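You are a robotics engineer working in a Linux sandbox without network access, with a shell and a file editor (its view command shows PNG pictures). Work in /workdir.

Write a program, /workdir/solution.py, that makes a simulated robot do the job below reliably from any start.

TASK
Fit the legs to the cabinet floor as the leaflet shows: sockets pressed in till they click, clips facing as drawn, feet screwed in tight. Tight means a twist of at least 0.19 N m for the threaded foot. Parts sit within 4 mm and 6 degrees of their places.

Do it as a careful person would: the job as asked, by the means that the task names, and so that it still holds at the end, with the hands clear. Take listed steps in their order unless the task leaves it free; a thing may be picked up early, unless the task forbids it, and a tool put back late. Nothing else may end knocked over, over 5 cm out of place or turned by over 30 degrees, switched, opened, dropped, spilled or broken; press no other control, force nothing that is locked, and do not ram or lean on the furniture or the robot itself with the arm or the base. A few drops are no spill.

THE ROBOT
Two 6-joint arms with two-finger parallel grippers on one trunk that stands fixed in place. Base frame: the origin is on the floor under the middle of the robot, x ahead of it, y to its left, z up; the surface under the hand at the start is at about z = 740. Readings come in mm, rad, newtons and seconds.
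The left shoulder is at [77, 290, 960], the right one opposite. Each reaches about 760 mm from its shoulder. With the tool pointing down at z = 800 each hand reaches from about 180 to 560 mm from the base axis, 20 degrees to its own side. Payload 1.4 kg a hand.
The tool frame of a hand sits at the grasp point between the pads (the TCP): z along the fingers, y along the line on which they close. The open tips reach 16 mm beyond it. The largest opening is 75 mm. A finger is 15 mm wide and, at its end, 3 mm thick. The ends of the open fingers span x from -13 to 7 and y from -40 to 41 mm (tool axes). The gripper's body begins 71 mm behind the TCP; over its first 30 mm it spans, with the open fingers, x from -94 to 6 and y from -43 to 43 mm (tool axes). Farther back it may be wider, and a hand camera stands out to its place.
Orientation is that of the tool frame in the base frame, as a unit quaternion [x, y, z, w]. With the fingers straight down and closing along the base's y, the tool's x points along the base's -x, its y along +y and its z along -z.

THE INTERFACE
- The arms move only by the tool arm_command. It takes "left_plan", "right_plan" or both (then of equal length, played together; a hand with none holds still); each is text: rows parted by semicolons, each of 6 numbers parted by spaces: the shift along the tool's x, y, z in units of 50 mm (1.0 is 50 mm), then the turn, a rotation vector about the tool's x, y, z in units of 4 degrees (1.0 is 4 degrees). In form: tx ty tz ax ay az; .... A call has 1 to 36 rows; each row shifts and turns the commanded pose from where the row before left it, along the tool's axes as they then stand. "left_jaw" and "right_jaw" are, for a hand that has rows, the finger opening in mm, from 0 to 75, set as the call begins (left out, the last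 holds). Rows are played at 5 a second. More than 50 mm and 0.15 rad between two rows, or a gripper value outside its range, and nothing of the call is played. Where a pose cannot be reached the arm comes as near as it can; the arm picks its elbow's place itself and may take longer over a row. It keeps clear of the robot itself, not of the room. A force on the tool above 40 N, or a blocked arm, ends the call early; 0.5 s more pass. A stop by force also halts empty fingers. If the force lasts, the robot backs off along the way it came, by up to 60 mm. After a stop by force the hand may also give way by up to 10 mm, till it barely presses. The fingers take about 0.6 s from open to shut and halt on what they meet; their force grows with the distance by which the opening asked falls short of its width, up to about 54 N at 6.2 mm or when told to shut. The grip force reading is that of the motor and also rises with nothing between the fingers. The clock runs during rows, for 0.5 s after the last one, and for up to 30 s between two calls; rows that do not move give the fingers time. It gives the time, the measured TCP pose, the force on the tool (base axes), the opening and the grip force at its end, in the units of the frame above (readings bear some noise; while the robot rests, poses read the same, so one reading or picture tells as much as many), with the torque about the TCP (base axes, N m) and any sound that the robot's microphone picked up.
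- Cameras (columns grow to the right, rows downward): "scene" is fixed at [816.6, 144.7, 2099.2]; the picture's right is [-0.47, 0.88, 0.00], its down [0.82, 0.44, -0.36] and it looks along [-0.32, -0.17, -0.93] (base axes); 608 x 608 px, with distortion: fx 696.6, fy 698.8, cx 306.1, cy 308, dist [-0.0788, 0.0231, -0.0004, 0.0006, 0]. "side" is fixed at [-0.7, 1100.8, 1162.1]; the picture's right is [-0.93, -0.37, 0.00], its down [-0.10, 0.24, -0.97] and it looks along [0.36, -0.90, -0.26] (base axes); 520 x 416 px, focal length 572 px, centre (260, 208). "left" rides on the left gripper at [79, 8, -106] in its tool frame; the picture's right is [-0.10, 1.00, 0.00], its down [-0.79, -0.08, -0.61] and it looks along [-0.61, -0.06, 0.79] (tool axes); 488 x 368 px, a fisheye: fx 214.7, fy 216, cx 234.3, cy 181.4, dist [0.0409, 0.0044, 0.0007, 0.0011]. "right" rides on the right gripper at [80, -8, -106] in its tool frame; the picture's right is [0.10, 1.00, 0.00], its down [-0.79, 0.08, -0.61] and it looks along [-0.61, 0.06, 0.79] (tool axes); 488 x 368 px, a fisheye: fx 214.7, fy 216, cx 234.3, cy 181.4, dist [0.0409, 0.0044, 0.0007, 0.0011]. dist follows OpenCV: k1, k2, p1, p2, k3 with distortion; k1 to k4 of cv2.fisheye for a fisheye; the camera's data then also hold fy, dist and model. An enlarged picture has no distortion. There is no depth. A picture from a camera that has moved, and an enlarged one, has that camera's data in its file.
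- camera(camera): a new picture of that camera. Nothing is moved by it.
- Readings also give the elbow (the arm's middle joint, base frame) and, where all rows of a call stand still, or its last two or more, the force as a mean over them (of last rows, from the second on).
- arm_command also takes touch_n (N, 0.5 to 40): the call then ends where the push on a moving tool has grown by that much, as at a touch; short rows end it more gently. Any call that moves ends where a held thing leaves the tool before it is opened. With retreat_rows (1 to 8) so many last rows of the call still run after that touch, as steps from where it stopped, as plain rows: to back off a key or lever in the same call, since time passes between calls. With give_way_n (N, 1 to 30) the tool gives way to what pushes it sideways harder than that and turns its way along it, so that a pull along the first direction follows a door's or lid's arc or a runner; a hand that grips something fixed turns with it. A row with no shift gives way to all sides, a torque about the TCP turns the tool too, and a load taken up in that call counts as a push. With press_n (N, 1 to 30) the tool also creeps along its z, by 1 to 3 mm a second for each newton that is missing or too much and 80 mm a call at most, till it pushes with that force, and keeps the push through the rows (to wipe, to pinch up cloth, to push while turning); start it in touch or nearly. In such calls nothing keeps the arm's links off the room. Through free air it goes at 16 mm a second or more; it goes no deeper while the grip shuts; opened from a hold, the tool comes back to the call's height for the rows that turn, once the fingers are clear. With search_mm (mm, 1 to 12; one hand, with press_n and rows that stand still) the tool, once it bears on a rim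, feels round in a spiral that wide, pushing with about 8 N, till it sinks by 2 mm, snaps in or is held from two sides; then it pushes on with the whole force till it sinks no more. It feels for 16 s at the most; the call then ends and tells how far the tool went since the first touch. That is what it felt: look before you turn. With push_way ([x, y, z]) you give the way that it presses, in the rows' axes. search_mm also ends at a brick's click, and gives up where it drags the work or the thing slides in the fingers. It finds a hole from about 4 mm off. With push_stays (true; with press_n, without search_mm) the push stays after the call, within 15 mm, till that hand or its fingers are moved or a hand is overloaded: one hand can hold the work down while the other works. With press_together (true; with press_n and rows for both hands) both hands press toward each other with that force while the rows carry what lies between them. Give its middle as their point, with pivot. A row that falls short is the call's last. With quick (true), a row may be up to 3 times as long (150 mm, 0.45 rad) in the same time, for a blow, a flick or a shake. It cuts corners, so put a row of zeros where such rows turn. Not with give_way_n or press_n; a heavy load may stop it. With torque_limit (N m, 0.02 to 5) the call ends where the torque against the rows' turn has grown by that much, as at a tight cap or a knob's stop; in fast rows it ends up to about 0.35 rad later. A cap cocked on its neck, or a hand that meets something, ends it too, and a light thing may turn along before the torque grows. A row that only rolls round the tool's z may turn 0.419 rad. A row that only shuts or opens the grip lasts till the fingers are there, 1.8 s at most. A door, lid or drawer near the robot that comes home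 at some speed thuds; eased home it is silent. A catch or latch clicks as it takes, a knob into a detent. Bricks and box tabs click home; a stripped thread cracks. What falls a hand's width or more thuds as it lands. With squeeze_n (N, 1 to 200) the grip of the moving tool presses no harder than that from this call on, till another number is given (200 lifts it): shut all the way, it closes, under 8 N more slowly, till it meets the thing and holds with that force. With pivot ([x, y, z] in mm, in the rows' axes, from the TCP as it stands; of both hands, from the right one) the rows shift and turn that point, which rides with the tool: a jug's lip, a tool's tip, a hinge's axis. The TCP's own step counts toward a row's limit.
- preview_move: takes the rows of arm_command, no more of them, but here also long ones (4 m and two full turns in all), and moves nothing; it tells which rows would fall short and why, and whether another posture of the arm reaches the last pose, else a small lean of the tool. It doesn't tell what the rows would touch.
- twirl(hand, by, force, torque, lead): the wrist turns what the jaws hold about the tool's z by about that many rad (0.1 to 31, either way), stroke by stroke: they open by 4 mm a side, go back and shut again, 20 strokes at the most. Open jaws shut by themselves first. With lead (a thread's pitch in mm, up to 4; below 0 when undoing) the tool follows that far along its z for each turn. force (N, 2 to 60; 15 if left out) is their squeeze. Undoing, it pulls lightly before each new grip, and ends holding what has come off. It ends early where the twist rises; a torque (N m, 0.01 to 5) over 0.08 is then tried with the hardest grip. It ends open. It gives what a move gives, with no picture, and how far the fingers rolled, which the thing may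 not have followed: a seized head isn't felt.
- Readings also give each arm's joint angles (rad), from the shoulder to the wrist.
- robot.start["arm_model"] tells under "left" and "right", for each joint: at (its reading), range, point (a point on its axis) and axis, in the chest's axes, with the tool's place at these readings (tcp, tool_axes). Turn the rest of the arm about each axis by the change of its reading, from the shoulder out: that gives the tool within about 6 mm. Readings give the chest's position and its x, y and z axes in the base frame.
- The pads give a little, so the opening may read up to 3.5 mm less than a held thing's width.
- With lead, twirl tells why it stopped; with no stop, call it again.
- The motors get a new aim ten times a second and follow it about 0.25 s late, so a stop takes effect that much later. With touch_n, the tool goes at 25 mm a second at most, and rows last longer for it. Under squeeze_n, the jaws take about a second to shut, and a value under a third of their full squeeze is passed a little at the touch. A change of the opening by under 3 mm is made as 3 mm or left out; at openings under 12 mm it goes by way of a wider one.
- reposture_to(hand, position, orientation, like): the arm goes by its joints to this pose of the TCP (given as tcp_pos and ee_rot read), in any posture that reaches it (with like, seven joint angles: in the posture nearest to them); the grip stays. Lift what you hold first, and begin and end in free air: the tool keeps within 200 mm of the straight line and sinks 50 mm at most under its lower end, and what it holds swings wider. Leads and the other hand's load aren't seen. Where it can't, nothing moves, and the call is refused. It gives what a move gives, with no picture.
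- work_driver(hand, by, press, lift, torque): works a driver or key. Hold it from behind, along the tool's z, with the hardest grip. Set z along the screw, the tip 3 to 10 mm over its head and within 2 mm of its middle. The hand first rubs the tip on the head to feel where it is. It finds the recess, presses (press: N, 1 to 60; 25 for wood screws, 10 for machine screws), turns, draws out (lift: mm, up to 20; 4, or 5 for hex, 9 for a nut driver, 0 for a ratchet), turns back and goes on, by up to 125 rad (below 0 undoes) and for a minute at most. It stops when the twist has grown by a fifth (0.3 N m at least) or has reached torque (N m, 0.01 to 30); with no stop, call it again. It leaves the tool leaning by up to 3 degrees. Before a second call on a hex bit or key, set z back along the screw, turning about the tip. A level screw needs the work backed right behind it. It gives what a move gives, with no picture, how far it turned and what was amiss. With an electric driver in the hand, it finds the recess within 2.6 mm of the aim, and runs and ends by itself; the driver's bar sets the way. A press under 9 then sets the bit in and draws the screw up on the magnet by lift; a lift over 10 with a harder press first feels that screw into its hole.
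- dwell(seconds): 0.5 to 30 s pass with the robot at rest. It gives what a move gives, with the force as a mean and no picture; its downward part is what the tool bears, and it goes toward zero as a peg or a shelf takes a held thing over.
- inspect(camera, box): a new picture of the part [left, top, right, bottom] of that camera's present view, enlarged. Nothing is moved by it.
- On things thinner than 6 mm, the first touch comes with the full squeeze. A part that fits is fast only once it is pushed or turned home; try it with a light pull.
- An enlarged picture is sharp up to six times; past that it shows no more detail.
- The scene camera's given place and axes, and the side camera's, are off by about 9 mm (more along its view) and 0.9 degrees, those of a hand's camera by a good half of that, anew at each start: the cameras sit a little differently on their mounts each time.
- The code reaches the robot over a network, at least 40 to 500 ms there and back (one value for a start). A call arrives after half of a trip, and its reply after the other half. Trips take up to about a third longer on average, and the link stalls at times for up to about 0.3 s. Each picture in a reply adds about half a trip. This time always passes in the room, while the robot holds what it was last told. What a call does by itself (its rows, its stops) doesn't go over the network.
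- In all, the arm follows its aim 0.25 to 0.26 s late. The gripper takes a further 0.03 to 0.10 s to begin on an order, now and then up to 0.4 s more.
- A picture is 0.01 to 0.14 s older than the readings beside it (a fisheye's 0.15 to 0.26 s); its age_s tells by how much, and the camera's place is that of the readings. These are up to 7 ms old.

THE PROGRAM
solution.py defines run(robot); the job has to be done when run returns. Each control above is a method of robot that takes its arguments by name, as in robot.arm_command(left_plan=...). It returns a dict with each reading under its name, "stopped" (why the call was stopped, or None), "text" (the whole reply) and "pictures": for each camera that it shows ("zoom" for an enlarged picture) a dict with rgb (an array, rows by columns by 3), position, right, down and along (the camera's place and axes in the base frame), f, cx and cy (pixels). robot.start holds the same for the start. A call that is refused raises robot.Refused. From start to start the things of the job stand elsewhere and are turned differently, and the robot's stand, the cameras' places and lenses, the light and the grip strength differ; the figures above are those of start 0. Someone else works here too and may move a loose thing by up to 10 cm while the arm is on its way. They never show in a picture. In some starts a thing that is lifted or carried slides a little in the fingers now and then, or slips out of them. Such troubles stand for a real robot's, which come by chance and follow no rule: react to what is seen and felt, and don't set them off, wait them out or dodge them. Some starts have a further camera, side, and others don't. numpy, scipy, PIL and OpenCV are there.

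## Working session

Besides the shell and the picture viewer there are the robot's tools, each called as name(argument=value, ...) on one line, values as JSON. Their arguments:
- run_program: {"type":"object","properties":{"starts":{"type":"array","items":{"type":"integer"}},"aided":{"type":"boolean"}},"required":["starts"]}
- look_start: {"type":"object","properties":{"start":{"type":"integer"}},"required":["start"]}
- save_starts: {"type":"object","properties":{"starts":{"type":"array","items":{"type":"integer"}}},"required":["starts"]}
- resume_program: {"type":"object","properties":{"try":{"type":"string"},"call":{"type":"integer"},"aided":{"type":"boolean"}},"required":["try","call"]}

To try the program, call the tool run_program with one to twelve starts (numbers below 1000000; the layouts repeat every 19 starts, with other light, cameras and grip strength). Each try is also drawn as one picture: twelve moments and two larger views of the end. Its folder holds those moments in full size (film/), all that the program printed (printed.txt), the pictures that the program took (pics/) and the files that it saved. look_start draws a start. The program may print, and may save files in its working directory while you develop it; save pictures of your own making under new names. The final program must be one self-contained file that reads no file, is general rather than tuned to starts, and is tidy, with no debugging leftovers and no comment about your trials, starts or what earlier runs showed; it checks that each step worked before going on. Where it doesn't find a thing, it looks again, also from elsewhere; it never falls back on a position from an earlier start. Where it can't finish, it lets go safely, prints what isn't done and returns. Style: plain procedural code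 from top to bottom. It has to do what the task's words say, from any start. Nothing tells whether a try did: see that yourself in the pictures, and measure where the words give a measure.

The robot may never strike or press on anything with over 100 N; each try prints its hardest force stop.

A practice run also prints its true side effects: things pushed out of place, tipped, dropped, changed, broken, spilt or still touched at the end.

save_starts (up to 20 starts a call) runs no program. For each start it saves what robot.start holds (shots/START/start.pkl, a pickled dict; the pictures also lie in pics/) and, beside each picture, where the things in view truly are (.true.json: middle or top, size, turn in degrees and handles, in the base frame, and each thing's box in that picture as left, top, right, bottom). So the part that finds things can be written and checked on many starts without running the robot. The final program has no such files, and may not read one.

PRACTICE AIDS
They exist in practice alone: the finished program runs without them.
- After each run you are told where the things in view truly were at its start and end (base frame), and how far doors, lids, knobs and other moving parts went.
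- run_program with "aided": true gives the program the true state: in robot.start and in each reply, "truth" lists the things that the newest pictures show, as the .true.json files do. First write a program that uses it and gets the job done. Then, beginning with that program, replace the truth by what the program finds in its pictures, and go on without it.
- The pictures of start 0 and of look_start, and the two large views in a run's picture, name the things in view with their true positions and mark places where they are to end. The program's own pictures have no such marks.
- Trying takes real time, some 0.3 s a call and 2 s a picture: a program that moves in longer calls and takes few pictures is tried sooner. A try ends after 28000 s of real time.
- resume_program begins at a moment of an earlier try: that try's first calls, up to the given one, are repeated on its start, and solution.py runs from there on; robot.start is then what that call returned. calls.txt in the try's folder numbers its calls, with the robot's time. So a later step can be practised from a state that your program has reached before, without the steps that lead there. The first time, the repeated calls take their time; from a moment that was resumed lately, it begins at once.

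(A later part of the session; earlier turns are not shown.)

```bash
cd /workdir; cat src/m_handle.py src/n_screw.py
```

```text
SEAT = {"socket": 759.0, "tube": 774.0, "clip": 800.0, "foot": 861.0}
MOUTH = {"socket": FLOOR_Z, "tube": 800.0, "clip": 879.0, "foot": 879.0}
SQUEEZE = {"socket": 200, "tube": 200, "clip": 25, "foot": 200}

def refit(views, parts, part):
    """Measures a loose part anew. Gives the shift from its old pose to the new one."""
    doubt = [4, 4, 0.7, 0, 0, 0.15] if part.get("rest") else [4, 4, 2, 0.08, 0.08, 0.15]
    if part["kind"] != "clip" and abs(part["T"][2, 2]) > 0.99:
        doubt[5] = 0
    T, share = fit_part(hiding(views, but(parts, part)), part["kind"], part["T"], doubt, (9, 6, 4, 3, 2, 2))
    log("  refit", show(gap(part["T"], T)), "%.2f" % share)  #DEV
    check(share > 0.2, "a %s isn't seen where it was" % part["kind"])
    shift, part["T"] = T @ np.linalg.inv(part["T"]), T
    versus(part, "refit")  #DEV
    return shift

def fetch(arm, parts, part, tool, grip):
    """Picks a part up by this grip."""
    kind, width = part["kind"], GRIPS[part["kind"]][grip][1]
    part["failures"] = part.get("failures", 0) + 1
    travel(arm, parts, within_reach(arm, raised(tool, max(915 - tool[2, 3], 80))), 2, opening_for(width))
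    views = [look(arm, parts)]
    check_places(views[0], parts)
    tool = refit(views, parts, part) @ tool
    travel(arm, parts, joints_for(arm, raised(tool, 55)), 3)
    views.append(look(arm, parts))
    check_places(views[1], parts)
    tool = refit(views[-1 if part.get("rest") else 0:], parts, part) @ tool
    settle(arm, raised(tool, min(moved(part["T"], np.vstack(SHAPES[kind]))[:, 2].max() - tool[2, 3] + 24, 45)), within=1.5)
    above = straight(arm, tool, step=8, wait=3)
    rep(arm, "down %.1f" % above)  #DEV
    if 1.5 < above < 5:
        above = straight(arm, raised(tool, -above / 2), step=4, wait=2) - above / 2
    check(above < 5, "the fingers met something beside a %s" % kind)
    stay(arm, 1, 0, squeeze_n=SQUEEZE[kind])
    stay(arm, 2)
    rep(arm, "shut")  #DEV
    check(-4.5 < arm["width"] - width < 2.5, "a %s isn't rightly between the fingers" % kind)
    arm["grip"] = np.linalg.inv(true_pose(arm)) @ part["T"]
    arm["grip"][1, 3] = np.linalg.inv(GRIPS[kind][grip][0])[1, 3]
    arm["held"], arm["held width"], part["held"] = part, arm["width"], True
    straight(arm, raised(true_pose(arm), 55), step=12)
    part["failures"] -= 1

def sharpened(zoom):
    """Search widths that suit an enlarged picture, for a fit that is already near."""
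    return np.maximum(np.array([4, 2.5, 1.6, 1.1, 1.1]) * zoom["f"][0] / 215, 2)

def fit_held(arm, parts, view):
    """Measures how the part lies in the fingers. Gives whether it is seen there."""
    part, tool, grip = arm["held"], true_pose(arm), arm["grip"]
    kind, others = part["kind"], but(parts, part)
    views, edges = hiding([view], others), part_edges(kind, 1.0)
    doubt = [2.5, 0.6, 2.5, 0.012, 0.07, 0.012, 0.15 if kind == "clip" else 1e-4]
    place = lambda x: tool @ nudge(x[:6]) @ grip @ frame(turn(x[6] * UP))
    starts = [(0, 0, 0, 0)] + [(0, 0, 0, 0.25), (0, 0, 0, -0.25)] * (kind == "clip") + [
        (0, 6, 0, 0), (0, 0, 0.2, 0), (0, 0, -0.2, 0), (6, 0, 0, 0), (-6, 0, 0, 0), (0, 12, 0, 0), (0, 5, 0.4, 0), (0, 5, -0.4, 0)]
    fits = []
    for along, out, tip, spin in starts:
        fits.append(fit_edges(views, edges, place, doubt, (10, 7, 5, 3, 2, 2), [along, 0, out, 0, tip, 0, spin], 0.5))
        if fits[-1][1] > 0.75 * fits[-1][2]:
            break
    x, matched, seen, _ = max(fits, key=lambda fit: fit[1] / (fit[2] + 20))
    log("  held", show(x[:6]), "%.1f" % np.degrees(x[6]), matched, seen, len(fits))  #DEV
    zoom = close_up(arm, view, moved(place(x), np.vstack(SHAPES[kind])))
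    x, matched, seen, _ = fit_edges(hiding([zoom], others), edges, place, doubt, sharpened(zoom), x, 0.7)
    log("  zoom", show(x[:6]), "%.1f" % np.degrees(x[6]), matched, seen, "swell %.1f" % DEV["swell"])  #DEV
    if matched > 0.4 * seen + 10:
        arm["grip"], part["T"] = np.linalg.inv(tool) @ place(x), place(x)
    versus(part, "held")  #DEV
    return matched > 0.4 * seen + 10

def fit_lean(views, parts, tube):
    """Measures how a tube leans in its socket."""
    pivot = frame(p=[*tube["hole"], SEAT["tube"] + 8])
    place = lambda x: pivot @ nudge(np.r_[x[:2], 0, x[2:], 0]) @ frame(p=-8 * UP)
    start = np.r_[0, 0, turn_of(tube["T"][:3, :3])[:2]] if tube["T"][2, 2] < 1 else None
    x, matched, seen, _ = fit_edges(hiding(views, but(parts, tube)), part_edges("tube"), place, [0.6, 0.6, 0.04, 0.04], (8, 5, 3, 2, 2), start, 0.4)
    log("  lean", show(np.r_[x[:2], 0, x[2:], 0]), matched, seen, "top", moved(place(x), [0, 0, 105])[:2] - tube["hole"])  #DEV
    if matched > 0.4 * seen + 10:
        tube["T"] = place(x)
    versus(tube, "lean")  #DEV

def hand_for(arm, parts, goal, rise, ignored=()):
    """The cost and the hand's pose of the best way to hold the part at the goal, as it lies in the fingers now."""
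    grips = [(np.linalg.inv(arm["grip"]), arm["held width"], 0)]
    cost, tools = options(arm, arm["held"]["kind"], goal, obstacles(arm, parts, ignored), rise, grips)
    return cost[0], tools[0]

def show_held(arm, parts, tool):
    """Holds the part near this pose with nothing but the white floor behind it, and measures it there.

    Gives the picture, or None if the part isn't seen in the fingers from two places.
    """
    held = arm["held"]
    shifts = np.array([(x, y, z) for x in range(-120, 151, 15) for y in range(-180, 181, 15) for z in (0, 25, 50)], float)
    poses = frame(p=shifts) @ tool
    eye, corners = moved(poses, arm["mount"][:3, 3]), moved(poses @ arm["grip"], np.vstack(BULK[held["kind"]]))
    sight = unit(corners.mean(1) - eye)
    behind = eye + sight * ((FLOOR_Z - eye[:, 2]) / np.minimum(sight[:, 2], -0.1))[:, None]
    others = np.vstack([moved(p["T"], PART_SKIN[p["kind"]][::6]) for p in but(parts, held)] + [UP])
    spread = (unit(corners - eye[:, None]) @ sight[..., None]).min(1)
    crowd = ((unit(others - eye[:, None]) @ sight[..., None])[..., 0] > spread - 0.01).sum(1)
    cost = np.maximum(np.abs(behind[:, :2]) - [70, 85], 0).sum(1) + 0.3 * np.linalg.norm(shifts, axis=1) + 6 * np.minimum(crowd, 25)
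    Q = joints_for(arm, poses)
    cost[leeway(arm["chain"], Q) < 0.06] = np.inf
    for _ in range(2):
        best = np.argsort(cost)[:min(200, np.isfinite(cost).sum())]
        check(len(best), "a pose is out of reach")
        i = best[np.minimum(room_for(arm, Q[best], carried(arm), obstacles(arm, parts)), 12).argmax()]
        travel(arm, parts, Q[i], 3)
        view = look(arm, parts)
        if fit_held(arm, parts, view):
            return view
        cost += 100 * (np.linalg.norm(shifts - shifts[i], axis=1) < 50)
    return None

def bear_down(arm, T):
    """Pushes straight down toward T, harder step by step, to just under the arm's force stop."""
    push = 16
    for _ in range(5):
        reply = play(arm, line(arm, T), step=8, wait=2, push=-push * UP)
        rep(arm, "push %.0f" % push)  #DEV
        force = reply[arm["hand"] + "_wrist_force"][2]
        if arm["aim"] is None or force > (28 if arm["clicked"] else 34):
            break
        push += min(36 - force, 12)
    relieve(arm)

def press_socket(arm, parts, seated, hole):
    """Sets the socket on its hole and, if it is seen to stand in the mouth, presses it home. Gives whether it clicked."""
    arm["clicked"] = False
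    above = straight(arm, raised(seated, 5), step=4, wait=2)
    rep(arm, "touch %.1f" % (above + 5))  #DEV
    look(arm, parts)
    versus(arm["held"], "touch", True)  #DEV
    if np.linalg.norm(arm["held"]["T"][:2, 3] - hole) < 1.8:
        bear_down(arm, raised(seated, 2))
        rep(arm, "eased")  #DEV
    return arm["clicked"]

def slide_on(arm, entered, seated):
    """Lowers a part that fits loosely, first a little way and then to its seat. Gives whether it got there."""
    above = straight(arm, entered, step=5, wait=2)
    rep(arm, "enter %.1f" % above)  #DEV
    if above > 6:
        return False
    above = straight(arm, raised(seated, -3), step=8, wait=2)
    rep(arm, "seat %.1f" % (above - 3))  #DEV
    if above > 4.5:
        above = straight(arm, raised(seated, -3), step=8, wait=3, push=-8 * UP)
        rep(arm, "seat %.1f" % (above - 3))  #DEV
    return above < 6

def rise_over(kind, goal):
    return MOUTH[kind] - goal[2, 3] + 14

def put_in(arms, arm, parts, goal, step):
    """Fits the held part at its place. Gives whether that worked; if not, the part is still held."""
    part, hole = arm["held"], step[1]
    kind, rise = part["kind"], rise_over(part["kind"], goal)
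    leg = [p for p in parts if p.get("hole") == hole]
    tube = next((p for p in leg if p["kind"] == "tube"), None)
    for aside in ((0, 0), (0, 0), (1.5, 0), (-1.5, 0), (0, 1.5), (0, -1.5)):
        cost, seated = hand_for(arm, parts, goal, rise, leg)
        if not np.isfinite(cost):
            return False
        upright = seated @ arm["grip"]
        views = [show_held(arm, parts, raised(seated, rise + 12))]
        if views[0] is None or not np.isfinite(hand_for(arm, parts, goal, rise, leg)[0]):
            return False
        seated = frame(p=seated[:3, :2] @ aside * [1, 1, 0]) @ upright @ np.linalg.inv(arm["grip"])
        tip = arm["grip"][:3, 3]
        for settled in range(5):
            if tube:
                fit_lean(views[-1:] if kind == "clip" else views, parts, tube)
            lean = moved(tube["T"], HEIGHT["tube"] * UP)[:2] - hole if tube else np.zeros(2)
            mouth = frame(p=[*lean, rise - 14]) @ seated
            if not settled:
                travel(arm, parts, joints_for(arm, raised(mouth, 16)), 0)
            elif np.linalg.norm((moved(true_pose(arm), tip) - moved(mouth, tip))[:2]) < 0.6 + 0.2 * settled:
                break
            settle(arm, raised(mouth, 5), point=tip, within=0.8 if settled else 1.2)
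            views[1:] = [look(arm, parts)]
            versus(part, "hover")  #DEV
        if press_socket(arm, parts, seated, hole) if kind == "socket" else slide_on(arm, raised(mouth, -12), seated):
            versus(dict(part, T=true_pose(arm) @ arm["grip"]), "seated", True)  #DEV
            part.update(step=step, hole=hole, goal=goal)
            let_go(arm, max(rise, 40))
            return True
        relieve(arm)
        straight(arm, raised(mouth, 16), step=10)
        follow_floor(arms, parts)
    return False

def set_down(arm, parts, station):
    """Lets go of the held part in the station's first pose, and measures where it has come to rest, near the second."""
    part = arm["held"]
    cost, tool = hand_for(arm, parts, station[0], 45)
    check(np.isfinite(cost), "a %s can't be set down" % part["kind"])
    level = tool @ arm["grip"]
    show_held(arm, parts, raised(tool, 45))
    tool = level @ np.linalg.inv(arm["grip"])
    travel(arm, parts, joints_for(arm, raised(tool, 25)), 2)
    look(arm, parts)
    settle(arm, raised(tool, 12), within=3)
    straight(arm, raised(tool, -2), step=4, wait=2)
    rep(arm, "set down")  #DEV
    let_go(arm, 45)
    part.update(T=station[1] @ np.linalg.inv(station[0]) @ level, rest=True)
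    go(arm, [within_reach(arm, raised(true_pose(arm), 50))], wait=2)
    refit([look(arm, parts)], parts, part)

GRIP_Z = 888.0
RUN_DOWN = 1150.0

def leaning(hole, way, by):
    """The move that leans a leg by so many degrees this way, about its root."""
    root = frame(p=[*hole, SEAT["tube"] + 11])
    return root @ frame(turn(np.radians(by) * np.cross(UP, way))) @ np.linalg.inv(root)

def plan_strokes(arms, parts, hole):
    """The arm, and the hand's poses in 10 degree steps, for the best clockwise stroke on a foot."""
    best = (-np.inf, None, None)
    headings = np.arange(180, -181, -10)
    for arm in arms:
        solids = obstacles(arm, parts, [p for p in parts if p.get("hole") == hole and p["kind"] in ("tube", "foot")])
        for pitch in range(0, 46, 5):
            poses = pointing([*hole, GRIP_Z], headings, pitch)
            Q = joints_for(arm, raised(poses[:, None], np.array([-6, 40])))
            ok = (leeway(arm["chain"], Q).min(1) > 0.12) & (room_for(arm, Q[:, 0], hand_skin(75), solids) > 7)
            first = 0
            for i in range(len(ok)):
                if not ok[i]:
                    first = i + 1
                elif i > first and np.abs(Q[i, 0] - Q[i - 1, 0]).max() > 0.6:
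                    first = i
                merit = min(i - first, 16) - pitch / 4 - 0.2 * abs(Q[(first + i) // 2, 0, 5]) + (arm["side"] * hole[1] > 0) * 3
                if 4 <= i - first <= 16 and merit > best[0]:
                    best = (merit, arm, poses[first:i + 1])
    check(best[1], "no hand can turn a foot")
    return best[1:]

def twist_on(arm, reply):
    """The twist that the fingers bear about their own length."""
    return -float(np.array(reply[arm["hand"] + "_torque"]) @ skeleton(arm["chain"], arm["q"])[0][:3, 2])

def grip_foot(arm):
    stay(arm, 1, 0, squeeze_n=200)
    check(abs(arm["width"] - 55) < 4, "a foot isn't rightly between the fingers")

def tighten(arm, parts, poses, hole):
    """Twists a seated foot tight. Its tube would spin along, so it is pressed down and leant against its socket's wall."""
    shoulder = moved(arm["stand"], arm["chain"]["point"][0])[:2] - hole
    push = -min(36, 13000 / (np.linalg.norm(shoulder) - 20)) * UP
    openings = [-p["goal"][:3, 0] for p in parts if p.get("hole") == hole and p["kind"] == "clip"]
    way = unit(sum(openings) if openings else np.r_[shoulder, 0])
    lean, twists = 5.0, []
    for _ in range(4):
        go(arm, [joints_for(arm, poses[0])], step=44, wait=2)
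        grip_foot(arm)
        Q = joints_for(arm, leaning(hole, way, lean) @ poses)
        play(arm, Q[:1], step=10, push=push)
        rep(arm, "lean")  #DEV
        if arm["aim"] is not None:
            twists.append(twist_on(arm, play(arm, Q[1:], step=25, push=push)))
            rep(arm, " tight %.1f %.0f %.2f" % (lean, -push[2], twists[-1]))  #DEV
            leg_state(hole, "twisted")  #DEV
        if arm["aim"] is None:
            push *= 0.88
        else:
            lean += 0.6 * (twists[-1] < 0.34)
            go(arm, [joints_for(arm, poses[-1])], step=15, push=0.6 * push)
        relieve(arm)
        stay(arm, 1, 75)
        if len(twists) > 1 and min(twists[-2:]) > 0.3:
            break
    return twists

def come_to_foot(arms, arm, parts, pose):
    park(arms, parts, arm)
    travel(arm, parts, joints_for(arm, raised(pose, 40)), 3, 75)
    look(arm, parts)
    settle(arm, raised(pose, 34), within=2)
    check(straight(arm, pose, step=10, wait=2) < 6, "the fingers met something beside a foot")

def screw(arms, parts, foot):
    """Runs a foot down in strokes and tightens it."""
    hole = foot["hole"]
    arm, poses = plan_strokes(arms, parts, hole)
    log("strokes", hole, arm["hand"], len(poses), "pitch %.0f" % np.degrees(np.arccos(min(1, -poses[0][2, 2]))))  #DEV
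    come_to_foot(arms, arm, parts, poses[0])
    Q = joints_for(arm, poses)
    at = 0
    while foot.setdefault("turned", 0) < RUN_DOWN:
        go(arm, Q[at::-1], step=44, wait=1)
        at = min(len(Q) - 1, int((RUN_DOWN - foot["turned"]) / 10) + 1)
        grip_foot(arm)
        reply = go(arm, Q[[0, *range(at + 1)]], step=44, wait=1, push=-18 * UP)
        foot["turned"] += 10 * at
        rep(arm, "turn %.2f" % twist_on(arm, reply))  #DEV
        leg_state(hole, "turn")  #DEV
        relieve(arm)
        stay(arm, 1, 75)
    first = len(Q) // 2 - 2
    go(arm, Q[np.linspace(at, first, abs(at - first) + 1).astype(int)], step=44)
    tighten(arm, parts, poses[first:first + 5], hole)
    straight(arm, raised(true_pose(arm), 40), step=20, wait=2)
    foot["T"] = raised(foot["T"], -13)
    foot["tight"] = True
    leg_state(hole, "tight")  #DEV

def spin_leg(arms, parts, hole, by):
    """Spins a leg in its socket by so many rad clockwise, holding its foot too lightly to undo it. A tipped clip goes along."""
    arm, poses = plan_strokes(arms, parts, hole)
    log("SPIN", hole, arm["hand"], len(poses), "%.0f" % np.degrees(by))  #DEV
    poses = poses if by > 0 else poses[::-1]
    come_to_foot(arms, arm, parts, poses[0])
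    Q = joints_for(arm, poses)
    at, left = 0, max(round(abs(np.degrees(by)) / 10), 2)
    while left:
        go(arm, Q[at::-1], step=44, wait=1)
        at = min(left, len(Q) - 1)
        left -= at
        stay(arm, 1, 0, squeeze_n=2.5)
        stay(arm, 2)
        rep(arm, "light grip")  #DEV
        go(arm, Q[:at + 1], step=30, wait=1)
        stay(arm, 1, 75)
        leg_state(hole, "spun")  #DEV
    straight(arm, raised(true_pose(arm), 40), step=20, wait=2)
```

```bash
cd /workdir; cat src/o_clips.py src/y_run.py src/z_dev.py src/b_dev.py
```

```text
# A clip's plate outweighs its ring, so it tips over the rim that it rests on, unless the ring's ends bear on the tube.
RIM, OUTWARD = 20.3, 3.0

def look_at(arm, parts, point, way):
    """A picture that shows a point clear of the fingers and of other legs, from low down on about this side of it."""
    swing, slope, far, heading, pitch = (v.ravel() for v in np.meshgrid(
        np.radians(np.arange(-45, 46, 15)), [0.6, 0.9, 1.3], [170, 220], np.arange(-180, 180, 20), [-20, 0, 20, 40]))
    poses = pointing([0, 0, 0], heading, pitch)
    eye = point + far[:, None] * unit(UP + slope[:, None] * (turn(np.multiply.outer(swing, UP)) @ way))
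    poses[:, :3, 3] = eye - moved(poses, arm["mount"][:3, 3])
    sight = unit(moved(np.linalg.inv(poses @ arm["mount"]), point))
    hand = unit(moved(np.linalg.inv(arm["mount"]), np.vstack(jaw_pieces(75))))
    good = np.flatnonzero((sight[:, 2] > 0.8) & (np.abs(sight[:, 1]) < 0.5) & ((sight @ hand.T).max(1) < 0.965))
    Q = joints_for(arm, poses[good])
    cost = (3 * np.abs(swing) + far / 100 - 2 * slope)[good] + 0.5 * np.linalg.norm(Q - arm["q"], axis=1)
    reached = leeway(arm["chain"], Q) > 0.08
    check(reached.any(), "a pose is out of reach")
    Q = Q[reached][np.argsort(cost[reached])[:400]]
    travel(arm, parts, Q[np.minimum(room_for(arm, Q, hand_skin(75), obstacles(arm, parts)), 18).argmax()], 3, 75)
    return look(arm, parts)

def clip_pose(goal, x):
    """A clip's pose on its leg, from its shift outward, aside and up, its roll and tip over the rim, and its turn."""
    return goal @ frame(turn(x[5] * UP)) @ frame(turn([x[3], x[4], 0]), [RIM, x[1], x[2]]) @ frame(p=[x[0] - RIM, 0, 0])

def place_by_socket(zoom, socket):
    """Corrects the place of an enlarged picture by the outline of a seated socket in it."""
    orange = cv2.dilate((tints(zoom)[..., 1] > 0).astype(np.uint8), np.ones((13, 13)))
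    tube = paint(zoom, [drum(17, HEIGHT["socket"] - 5, 125), drum(29, 120, 134)], socket["T"], 3)
    x, matched, seen, _ = fit_edges([dict(zoom, hidden=zoom["hidden"] | orange | tube)], lambda eye: outline(SHAPES["socket"][1:], eye, DARK, 1.0),
                                    lambda x: frame(p=x) @ socket["T"], [1.5] * 3, sharpened(zoom), None, 0.5)
    log("  socket", x, matched, seen)  #DEV
    if matched > 0.7 * seen + 10:
        zoom["T"] = frame(p=-x) @ zoom["T"]

def measure_clip(arm, parts, clip):
    """Finds how a clip lies on its leg, from beside its plate."""
    goal, hole = clip["goal"], clip["hole"]
    socket = next(p for p in parts if p["kind"] == "socket" and p.get("hole") == hole)
    leg = [drum(16.5, goal[2, 3] + HEIGHT["clip"], MOUTH["clip"]) + [*hole, 0]]
    over = [p for p in parts if p["kind"] in ("clip", "foot") and p.get("hole") and p["T"][2, 3] > goal[2, 3] + 10]
    edges, doubt = part_edges("clip", 1.0), [3, 2, 0.6, 0.03, 0.5, 3]
    turns = np.radians(np.arange(-180, 180, 6))
    for swing in (0, 0, 0.7, -0.7, 2, -2):
        side = unit(clip["T"][:3, 1] * [1, 1, 0])
        side = turn(swing * UP) @ side * np.copysign(1, -side[:2] @ hole)
        view = look_at(arm, parts, moved(clip["T"], [15, 0, 7]), side)
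        zoom = close_up(arm, view, np.vstack([moved(goal, drum(42, 0, 14)), *hulls([socket])]))
        place_by_socket(zoom, socket)
        view, zoom = (dict(v, hidden=v["hidden"] | paint(v, leg, grow=2)) for v in hiding([view, zoom], over))
        cover = np.array([colour_at(view, "clip", goal @ frame(turn(a * UP))).sum() for a in turns])
        peaks = np.flatnonzero((cover >= np.roll(cover, 1)) & (cover > np.roll(cover, -1)))
        fits = []
        for a in (clip.get("lie", np.zeros(6))[5], *turns[peaks[np.argsort(-cover[peaks])[:3]]]):
            for out, tip in ((OUTWARD, 0.04), (-1, 0.22)):
                x = fit_edges([view], edges, lambda x: clip_pose(goal, x), doubt, (6, 4, 3, 2), [out, 0, 0, 0, tip, a], 0.5)[0]
                fits.append(fit_edges([zoom], edges, lambda x: clip_pose(goal, x), doubt, sharpened(zoom)[1:], x, 0.7))
        x, matched, seen, _ = max(fits, key=lambda fit: fit[1] ** 1.5 / (fit[2] + 20))
        x[5] = (x[5] + np.pi) % (2 * np.pi) - np.pi
        log("  CLIP", zoom["n"], show(x), matched, seen, moved(np.linalg.inv(clip_pose(goal, x)), view["T"][:3, 3]).round())  #DEV
        fit_edges([zoom], edges, lambda x: clip_pose(goal, x), doubt, (2,), x, 0.7); KEPT[-1]["fit"] = zoom.get("fit")  #DEV
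        if matched > 0.35 * seen + 10 and np.abs(x[:3]).max() < 6:
            clip.update(lie=x, T=clip_pose(goal, x))
            if matched > 0.5 * seen + 15 and abs(side @ clip["T"][:3, 0]) < 0.75:
                return
    check(False, "a clip isn't seen on its leg")

def sits_well(lie, degrees):
    return np.linalg.norm(lie[3:]) < np.radians(degrees) and np.linalg.norm(lie[:2]) < 3.75

def list_plate_grips():
    """The tool's poses in a clip's frame for taking its plate by the ends, or by the faces beside the neck; with width and cost."""
    grips = [(drawn_back(pointing([33, 0, 8], heading, pitch), 9), 43.5, 2 + (pitch / 25) ** 2)
             for heading in (0, 180) for pitch in range(-70, 71, 5)]
    finger = skin(finger_pieces(0), 2)
    for side, way, pitch in itertools.product((-1, 1), (-1, 1), np.arange(15, 71, 2.5)):
        tool = drawn_back(pointing([0, 0, 0], 90 * side * way, -pitch * way), 14)
        P = moved(tool, finger)
        beside = side * (10 - (side * P[P[:, 2] < 12, 1]).min())
        grips += [(frame(turn([0, roll, 0]), [33.7, beside, 3]) @ tool, 4.6, (pitch / 25) ** 2 - 80 * roll) for roll in (0, -0.05, -0.1, -0.14)]
    return grips

PLATE_GRIPS = list_plate_grips()

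def plan_turn(arms, parts, clip):
    """The arm, the grip and the poses through which to take a clip by its plate, as far toward its goal as one grip can."""
    yaw, aim = clip["lie"][5], clip.get("aim", 0)
    level = [clip_pose(clip["goal"], [OUTWARD / 2, 0, 0, 0, -0.02, a]) for a in np.linspace(yaw, aim, int(abs(yaw - aim) / 0.17) + 2)]
    best = (np.inf,)
    for arm in arms:
        solids = obstacles(arm, parts, [clip])
        for grip, width, cost in PLATE_GRIPS:
            start = clip["T"] if width > 10 else frame(level[0][:3, :3], moved(clip["T"], [33, 0, 7]) - level[0][:3, :3] @ [33, 0, 7])
            poses = np.array([start, *level])
            Q = joints_for(arm, drawn_back((poses @ grip)[:, None], np.array([0, 15, 35])))
            spare = leeway(arm["chain"], Q).min(1)
            count = np.argmin(np.r_[spare > 0.015, False])
            if count > 2:
                room = room_for(arm, Q[:count].reshape(-1, 6), hand_skin(width + 11), solids).reshape(-1, 3).min(1)
                count = np.argmin(np.r_[room > 2.5, False])
            if count > 3 or count == len(poses):
                cost += 300 / (room[:count].min() ** 2 + 5) + 0.25 / spare[:count].min() + (len(poses) - count) * 8 + 25 * (count < len(poses))
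                cost += sum(weight for hand, used, weight in clip.get("grips", ()) if hand == arm["hand"] and np.abs(used - grip)[:3, :3].max() < 0.25)
                best = min(best, (cost, arm, grip, width, poses[:count], count == len(poses)), key=lambda plan: plan[0])
    log("  plan %.1f" % best[0])  #DEV
    return best[1:]

def draw_out(arm, tool, axes, shift, window, tries):
    """Lowers a held clip onto its seat while drawing it outward; anew, if the readings put it outside the window."""
    aim = np.array(shift, float)
    for tried in range(tries):
        if tried:
            straight(arm, raised(tool, 2), step=3, wait=1)
        straight(arm, frame(p=axes @ aim) @ tool, step=2, wait=4)
        off = (true_pose(arm) - tool)[:3, 3] @ axes - shift
        log("  placed", (off + shift + [OUTWARD / 2, 0, 0]).round(1))  #DEV
        if np.linalg.norm(off[:2] / window) < 1 + 0.2 * tried:
            break
        aim[:2] -= 0.6 * np.clip(off[:2], -2, 2)

def turn_clip(arms, parts, clip, arm, grip, width, poses, whole):
    """Takes a clip by its plate, levels it, turns it and lets go of it with its ring's ends just against the tube."""
    tool = poses[0] @ grip
    log("TURN", clip["hole"], clip["goal"][2, 3], arm["hand"], width, len(poses), whole, "way", grip[:3, 2].round(2), "aim %.1f" % np.degrees(clip.get("aim", 0)))  #DEV
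    park(arms, parts, arm)
    clip.setdefault("grips", []).append([arm["hand"], grip, 25])
    travel(arm, parts, joints_for(arm, drawn_back(tool, 35)), 3, width + 11)
    look(arm, parts)
    settle(arm, drawn_back(tool, 22), tool[:3, 2], within=1.3)
    straight(arm, tool, step=6, wait=2)
    rep(arm, "at plate %s" % ((true_pose(arm) - tool)[:3, 3] @ poses[0][:3, :3]).round(1))  #DEV
    if np.linalg.norm(gap(tool, true_pose(arm))[:3]) < 4.5:
        stay(arm, 1, 0, squeeze_n=30)
        stay(arm, 2)
        rep(arm, "shut")  #DEV
        leg_state(clip["hole"], "shut")  #DEV
    if abs(arm["width"] - width) < 2.5:
        clip["grips"][-1][2] = 1.5
        tools = poses[1:] @ grip @ frame(p=gap(tool, true_pose(arm))[:3] * [1, 0, 1])
        go(arm, joints_for(arm, raised(tools, 2)), step=8, wait=1)
        # Opening fingers ease a plate back by its faces, so it may be drawn too far; by its ends, the tube would fling it back.
        out, window, sink = (3.4, [0.7, 1.2], 1) if width > 10 else (4.4, [1.1, 0.75], 1.2 + 5 * max(clip["lie"][4], 0))
        out += np.random.uniform(-0.7, 0.7) * DEV.get("vary", 0)  #DEV
        draw_out(arm, tools[-1], poses[-1][:3, :3], [out - OUTWARD / 2, 0, -sink], window, 4 if whole else 1)
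        leg_state(clip["hole"], "placed")  #DEV
        clip.update(T=poses[-1], lie=gap(clip["goal"], poses[-1]), turned=whole)
    stay(arm, 4, width + 11)
    leg_state(clip["hole"], "freed")  #DEV
    straight(arm, drawn_back(true_pose(arm), 35), step=10)

def set_clips(arms, parts, hole):
    """Brings a leg's clips, which screwing drags round and tips, level and to face as drawn."""
    clips = sorted((p for p in parts if p["kind"] == "clip" and p.get("hole") == hole), key=lambda p: p["goal"][2, 3])
    lower, upper = clips[0], clips[-1]
    arm = arms[int(hole[1] < 0)]
    for clip in clips:
        clip["rounds"] = clip.get("rounds", 0) + 1
    for _ in range(8 * len(clips)):
        park(arms, parts, arm)
        follow_floor(arms, parts)
        for clip in clips[::-1]:
            measure_clip(arm, parts, clip)
        leg_state(hole, "seen")  #DEV
        upper["tries"] = upper.get("tries", 0) + 1
        degrees = min(4.2 + 0.15 * upper["tries"] / len(clips), 5.5)
        if all(sits_well(clip["lie"], degrees) for clip in clips):
            for clip in clips:
                clip["set"] = True
            return
        # The upper clip's weight levels the lower one, and turning the lower one upsets the upper, unless that is far round.
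        clip = upper if abs(upper["lie"][5]) > 0.35 or sits_well(lower["lie"] * [1, 1, 1, 0, 0, 1], degrees) else lower
        if clip.pop("turned", False) and 0.05 < abs(clip["lie"][5]) < 0.2:
            clip["aim"] = np.clip(clip.get("aim", 0) - 0.35 * clip["lie"][5], -0.06, 0.06)
        upper["turned"], spun = False, upper.pop("spun", False)
        plan = plan_turn(arms, parts, clip)
        if plan and (plan[-1] or spun or clip is not upper):
            turn_clip(arms, parts, clip, *plan)
        else:
            spin_leg(arms, parts, hole, upper["lie"][5] if clip is upper else -0.6)
            upper["spun"] = True
    check(False, "a clip doesn't stay as drawn")

# The leaflet's steps: each part's hole, its underside's height over its kind's seat, and the way that a clip's plate faces.
JOB = ([(kind, hole, 0, 0) for kind in ("socket", "tube") for hole in HOLES]
       + [("clip", HOLES[0], 0, 90), ("clip", HOLES[2], 0, 90), ("clip", HOLES[2], HEIGHT["clip"], 180), ("clip", HOLES[3], 0, 180)]
       + [("foot", hole, 0, 0) for hole in HOLES])

def set_aside(arm, parts):
    """Puts down whatever the hand holds, on a free place of the floor."""
    kind = arm["held"]["kind"]
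    pairs = stations(kind, but(parts, arm["held"]), sum(LETTINGS[kind], []))
    check(len(pairs), "there is no room to set a %s down" % kind)
    set_down(arm, parts, min(pairs, key=lambda pair: hand_for(arm, parts, pair[0], 45)[0] + 20 * (pair[0, 2, 2] < 0.99)))

def free_hands(arms, parts):
    """Puts down or lets go of what the hands hold, and parks the arms."""
    for arm in arms:
        if np.abs(arm["q"] - PARKED).max() > 0.2:
            relieve(arm)
            if arm["held"] and arm["held"].get("hole"):
                let_go(arm, 40)
            elif arm["held"]:
                go(arm, [within_reach(arm, raised(true_pose(arm), 30))], step=12)
                set_aside(arm, parts)
            elif true_pose(arm)[2, 3] < 925:
                stay(arm, 3, max(arm["jaw"], min(arm["width"] + 11, 75)))
                go(arm, [within_reach(arm, drawn_back(true_pose(arm), 35))], step=12)
    park(arms, parts)

def do_step(arms, parts, step):
    """Makes the next move toward one step of the job. Gives whether the step is done."""
    kind, hole, height, heading = step
    goal = frame(turn(np.radians(heading) * UP), [*hole, SEAT[kind] + height])
    loose = [p for p in parts if p["kind"] == kind and not p.get("hole")]
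    check(loose, "no loose %s is found" % kind)
    move = plan_move(arms, parts, loose, goal, rise_over(kind, goal), [p for p in parts if p.get("hole") == hole])
    check(move, "no hand can get at a %s" % kind)
    arm, part, tool, grip, station = move
    log("MOVE", step, arm["hand"], middle(part).round(), "pitch %.0f" % np.degrees(np.arccos(min(1, -tool[2, 2]))), "w", GRIPS[kind][grip][1], "" if station is None else station[0][:3, 2:].T.round(2).tolist())  #DEV
    park(arms, parts, arm)
    fetch(arm, parts, part, tool, grip)
    if station is not None:
        set_down(arm, parts, station)
    elif put_in(arms, arm, parts, goal, step):
        look(arm, parts)
        versus(part, "DONE")  #DEV
    else:
        log("FAILED to put in")  #DEV
        set_aside(arm, parts)
    return "step" in part

def open_steps(parts):
    return [step for step in JOB if not any(p.get("step") == step for p in parts)]

def loose_feet(parts):
    return [p for p in parts if p["kind"] == "foot" and p.get("hole") and not p.get("tight")]

def stray_clips(parts):
    return [p for p in parts if p["kind"] == "clip" and p.get("hole") and not p.get("set")]

def left_to_do(parts):
    leg = lambda hole: "the %s %s leg" % ("far" if hole[0] > 0 else "near", "left" if hole[1] > 0 else "right")
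    return (["fitting a %s to %s" % (kind, leg(hole)) for kind, hole, _, _ in open_steps(parts)]
            + ["tightening the foot of " + leg(p["hole"]) for p in loose_feet(parts)]
            + ["setting a clip straight on " + leg(p["hole"]) for p in stray_clips(parts)])

def work(arms, parts):
    """Goes through the job. After a setback it frees the hands and looks for the loose parts anew."""
    setbacks, moves, upset = 0, 0, not parts
    while left_to_do(parts) and setbacks < 8 and moves < 12:
        try:
            if upset:
                free_hands(arms, parts)
                if WORLD["scene"] is None:
                    place_scene(arms)
                if open_steps(parts):
                    survey(arms, parts)
                upset = False
            checkpoint(arms, parts, 16 - len(open_steps(parts)) + sum("tight" in p or "set" in p for p in parts))  #DEV
            moves += 1
            follow_floor(arms, parts)
            if open_steps(parts):
                if not do_step(arms, parts, open_steps(parts)[0]):
                    continue
            elif loose_feet(parts):
                screw(arms, parts, loose_feet(parts)[0])
            else:
                set_clips(arms, parts, min(stray_clips(parts), key=lambda p: p.get("rounds", 0))["hole"])
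            setbacks = moves = 0
        except (RuntimeError, ValueError, arms[0]["robot"].Refused) as trouble:
            print("Setback:", trouble)
            log("SETBACK", trouble, "" if isinstance(trouble, RuntimeError) else __import__("traceback").format_exc())  #DEV
            upset, setbacks = True, setbacks + 1

def run(robot):
    arms, parts = [make_arm(robot, hand, np.eye(4)) for hand in ("left", "right")], []
    for arm in arms:
        play(arm, [PARKED], jaw=75)
    work(arms, parts)
    for _ in range(3):
        try:
            free_hands(arms, parts)
            break
        except (RuntimeError, ValueError, robot.Refused) as trouble:
            print("Setback:", trouble)
    print("Not done: %s." % ", ".join(left_to_do(parts)) if left_to_do(parts) else "Done.")
    for hole in HOLES: leg_state(hole, "end")  #DEV

OFF={0:(100,0),1:(0,0),2:(50,-50),3:(0,0),4:(50,150),5:(50,-50),6:(100,0),7:(150,50),8:(0,0),9:(100,50),10:(50,0),11:(100,150),12:(150,50),13:(150,0),14:(0,0),15:(0,50),16:(150,150),17:(50,50),18:(0,100)}
class Spy:
    def __init__(s,r): s.r=r;s.start=r.start;s.n=0;s.truth=r.start.get('truth');s.Refused=r.Refused;s.clock=r.start['clock']
    def __getattr__(s,k):
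        def f(**a):
            if s.clock>DEV.get('tmax',2500)+200: raise KeyboardInterrupt
            s.n+=1;o=getattr(s.r,k)(**a);s.clock=o.get('clock',s.clock)
            if o.get('truth'): s.truth=o['truth']
            if 'heard' in o['text'] and 'snap' not in o['text']: log('HEARD',[l for l in o['text'].split('\n') if 'heard' in l])
            return o
        return f
def flush_views():
    for v in KEPT:
        w={k:x for k,x in v.items() if k not in('layers','tints','rgb')}
        w['png']=cv2.imencode('.png',v['rgb'])[1]
        if 'hidden' in w: w['hidden']=cv2.imencode('.png',w['hidden'])[1]
        os.makedirs('views',exist_ok=True);pickle.dump(w,open('views/%d.pkl'%v['n'],'wb'))
    KEPT.clear()
def checkpoint(arms,parts,done):
    n=DEV['robot'].n;flush_views();log('CHECKPOINT',n,'done',done)
    pickle.dump(([{k:v for k,v in a.items() if k!='robot' and k!='reply'} for a in arms],parts,done,n),open('ck%d.pkl'%n,'wb'));pickle.dump({'bench':WORLD['bench'],'scene':dict(WORLD['scene'],layers=None,hidden=None)},open('w%d.pkl'%n,'wb'))
    if done>=DEV.get('until',99) or DEV['robot'].clock>DEV.get('tmax',2500) or os.path.exists('/workdir/STOP') or os.path.exists('STOP'): raise KeyboardInterrupt
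def restore(robot):
    arms,parts,done,robot.n=pickle.load(open(DEV['resume'],'rb'))
    for a in arms:
        a['robot']=robot
        if DEV.get('call',robot.n)!=robot.n: a['aim']=None;a['q']=np.array(robot.start[a['hand']+'_joint angles'])[a['chain']['used']]
    robot.n=DEV.get('call',robot.n)
    w=DEV['resume'].replace('/ck','/w')
    for p in parts:
        if p.get('hole'): p.setdefault('goal',p['T'])
    if os.path.exists(w): WORLD.update(pickle.load(open(w,'rb')))
    else:
        stands=[a['stand'] for a in arms];park(arms,parts);place_scene(arms)
        for a,s in zip(arms,stands): a['stand']=s
    return arms,parts,done
real_run=run
if os.path.exists('/workdir/exp.py'): exec(open('/workdir/exp.py').read())
def run(robot):
    import json,traceback
    start=int(os.getcwd().split('start')[-1].split('_')[0].split('/')[0]) if 'start' in os.getcwd() else None
    if os.path.exists('/workdir/dev.json'): DEV.update(json.load(open('/workdir/dev.json')))
    if robot.start['clock']<1: DEV['resume']=None
    if start is None: start=DEV['start']
    DEV.update(robot=Spy(robot),log=open('log.txt','w'),centre=np.array([335+OFF[start%19][0],-105+OFF[start%19][1],0.]))
    try: work(*restore(DEV['robot'])) if DEV.get('resume') else real_run(DEV['robot'])
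    except KeyboardInterrupt: print('stopped early')
    except Exception: log(traceback.format_exc());print(traceback.format_exc()[-400:])
    finally: flush_views();log('END')
import pickle, time, os  #DEV
np.set_printoptions(suppress=True, precision=2, linewidth=200)  #DEV
KEPT, DEV = [], {"robot": None, "log": None, "centre": None}  #DEV
def keep(view):  #DEV
    view["n"] = getattr(DEV["robot"], "n", 0)  #DEV
    KEPT.append(view)  #DEV
def log(*a):  #DEV
    r = DEV["robot"]  #DEV
    print(*(["#%d t%.0f c%.0f" % (r.n, r.clock, time.process_time())] if r else []), *a, file=DEV["log"], flush=True)  #DEV
def show(x): return "(%.1f %.1f %.1f | %.1f %.1f %.1f)" % (*x[:3], *np.degrees(x[3:]))  #DEV
def notes(r): return [l for l in r["text"].split("\n") if not l.startswith(("left_", "right_", "clock", "chest")) and "joints allow" not in l and not l.startswith(("stops so", "stopped in"))]  #DEV
def rep(arm, tag=""):  #DEV
    r, h = arm["reply"], arm["hand"]  #DEV
    log(tag, h[0], true_pose(arm)[:3, 3].round(1), "F", r.get(h + "_mean force", r[h + "_wrist_force"]), "Q", r[h + "_torque"], "w", r[h + "_gripper_width"], (r["stopped"] or "")[28:110], notes(r) or "")  #DEV
def versus(part, tag="", fresh=False):  #DEV
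    r = DEV["robot"]  #DEV
    if not r or not r.truth: return  #DEV
    if fresh: r.camera(camera="scene")  #DEV
    kind, T = part["kind"], part["T"]  #DEV
    mid = moved(T, [13 * (kind == "clip"), 0, HEIGHT[kind] / 2])  #DEV
    ts = [t for t in r.truth if kind in t["name"]]  #DEV
    if not ts: return log("   truth", tag, kind, "not seen")  #DEV
    t = min(ts, key=lambda t: np.linalg.norm(np.array(t["centre"]) - DEV["centre"] - mid))  #DEV
    yaw = np.degrees(np.arctan2(T[1, 0], T[0, 0])) + 90  #DEV
    log("   truth", tag, kind, np.array(t["centre"]) - DEV["centre"], "est-truth", (mid - t["centre"] + DEV["centre"]).round(1), "tilt %s/%.1f" % (t["tilt"], np.degrees(np.arccos(min(1, T[2, 2])))), "yaw %s" % t["yaw"] + ("/%.1f" % ((yaw + 180) % 360 - 180) if kind == "clip" else ""), t["foot_top_z"])  #DEV
def leg_state(hole, tag=""):  #DEV
    r = DEV["robot"]  #DEV
    if not r or not r.truth: return  #DEV
    r.camera(camera="scene")  #DEV
    near = [t for t in r.truth if np.hypot(*(np.array(t["centre"]) - DEV["centre"])[:2] - hole) < 30]  #DEV
    axis = next((np.array(t["centre"][:2]) for t in near if "socket" in t["name"]), DEV["centre"][:2] + hole)  #DEV
    log("   LEG", tag, " ".join("%s(%d %d z%d t%d y%d)" % (t["name"].split()[-1][0], *(t["centre"][:2] - axis), t["foot_top_z"][0], t["tilt"], t["yaw"]) for t in sorted(near, key=lambda t: t["centre"][2]) if "socket" not in t["name"]))  #DEV
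```

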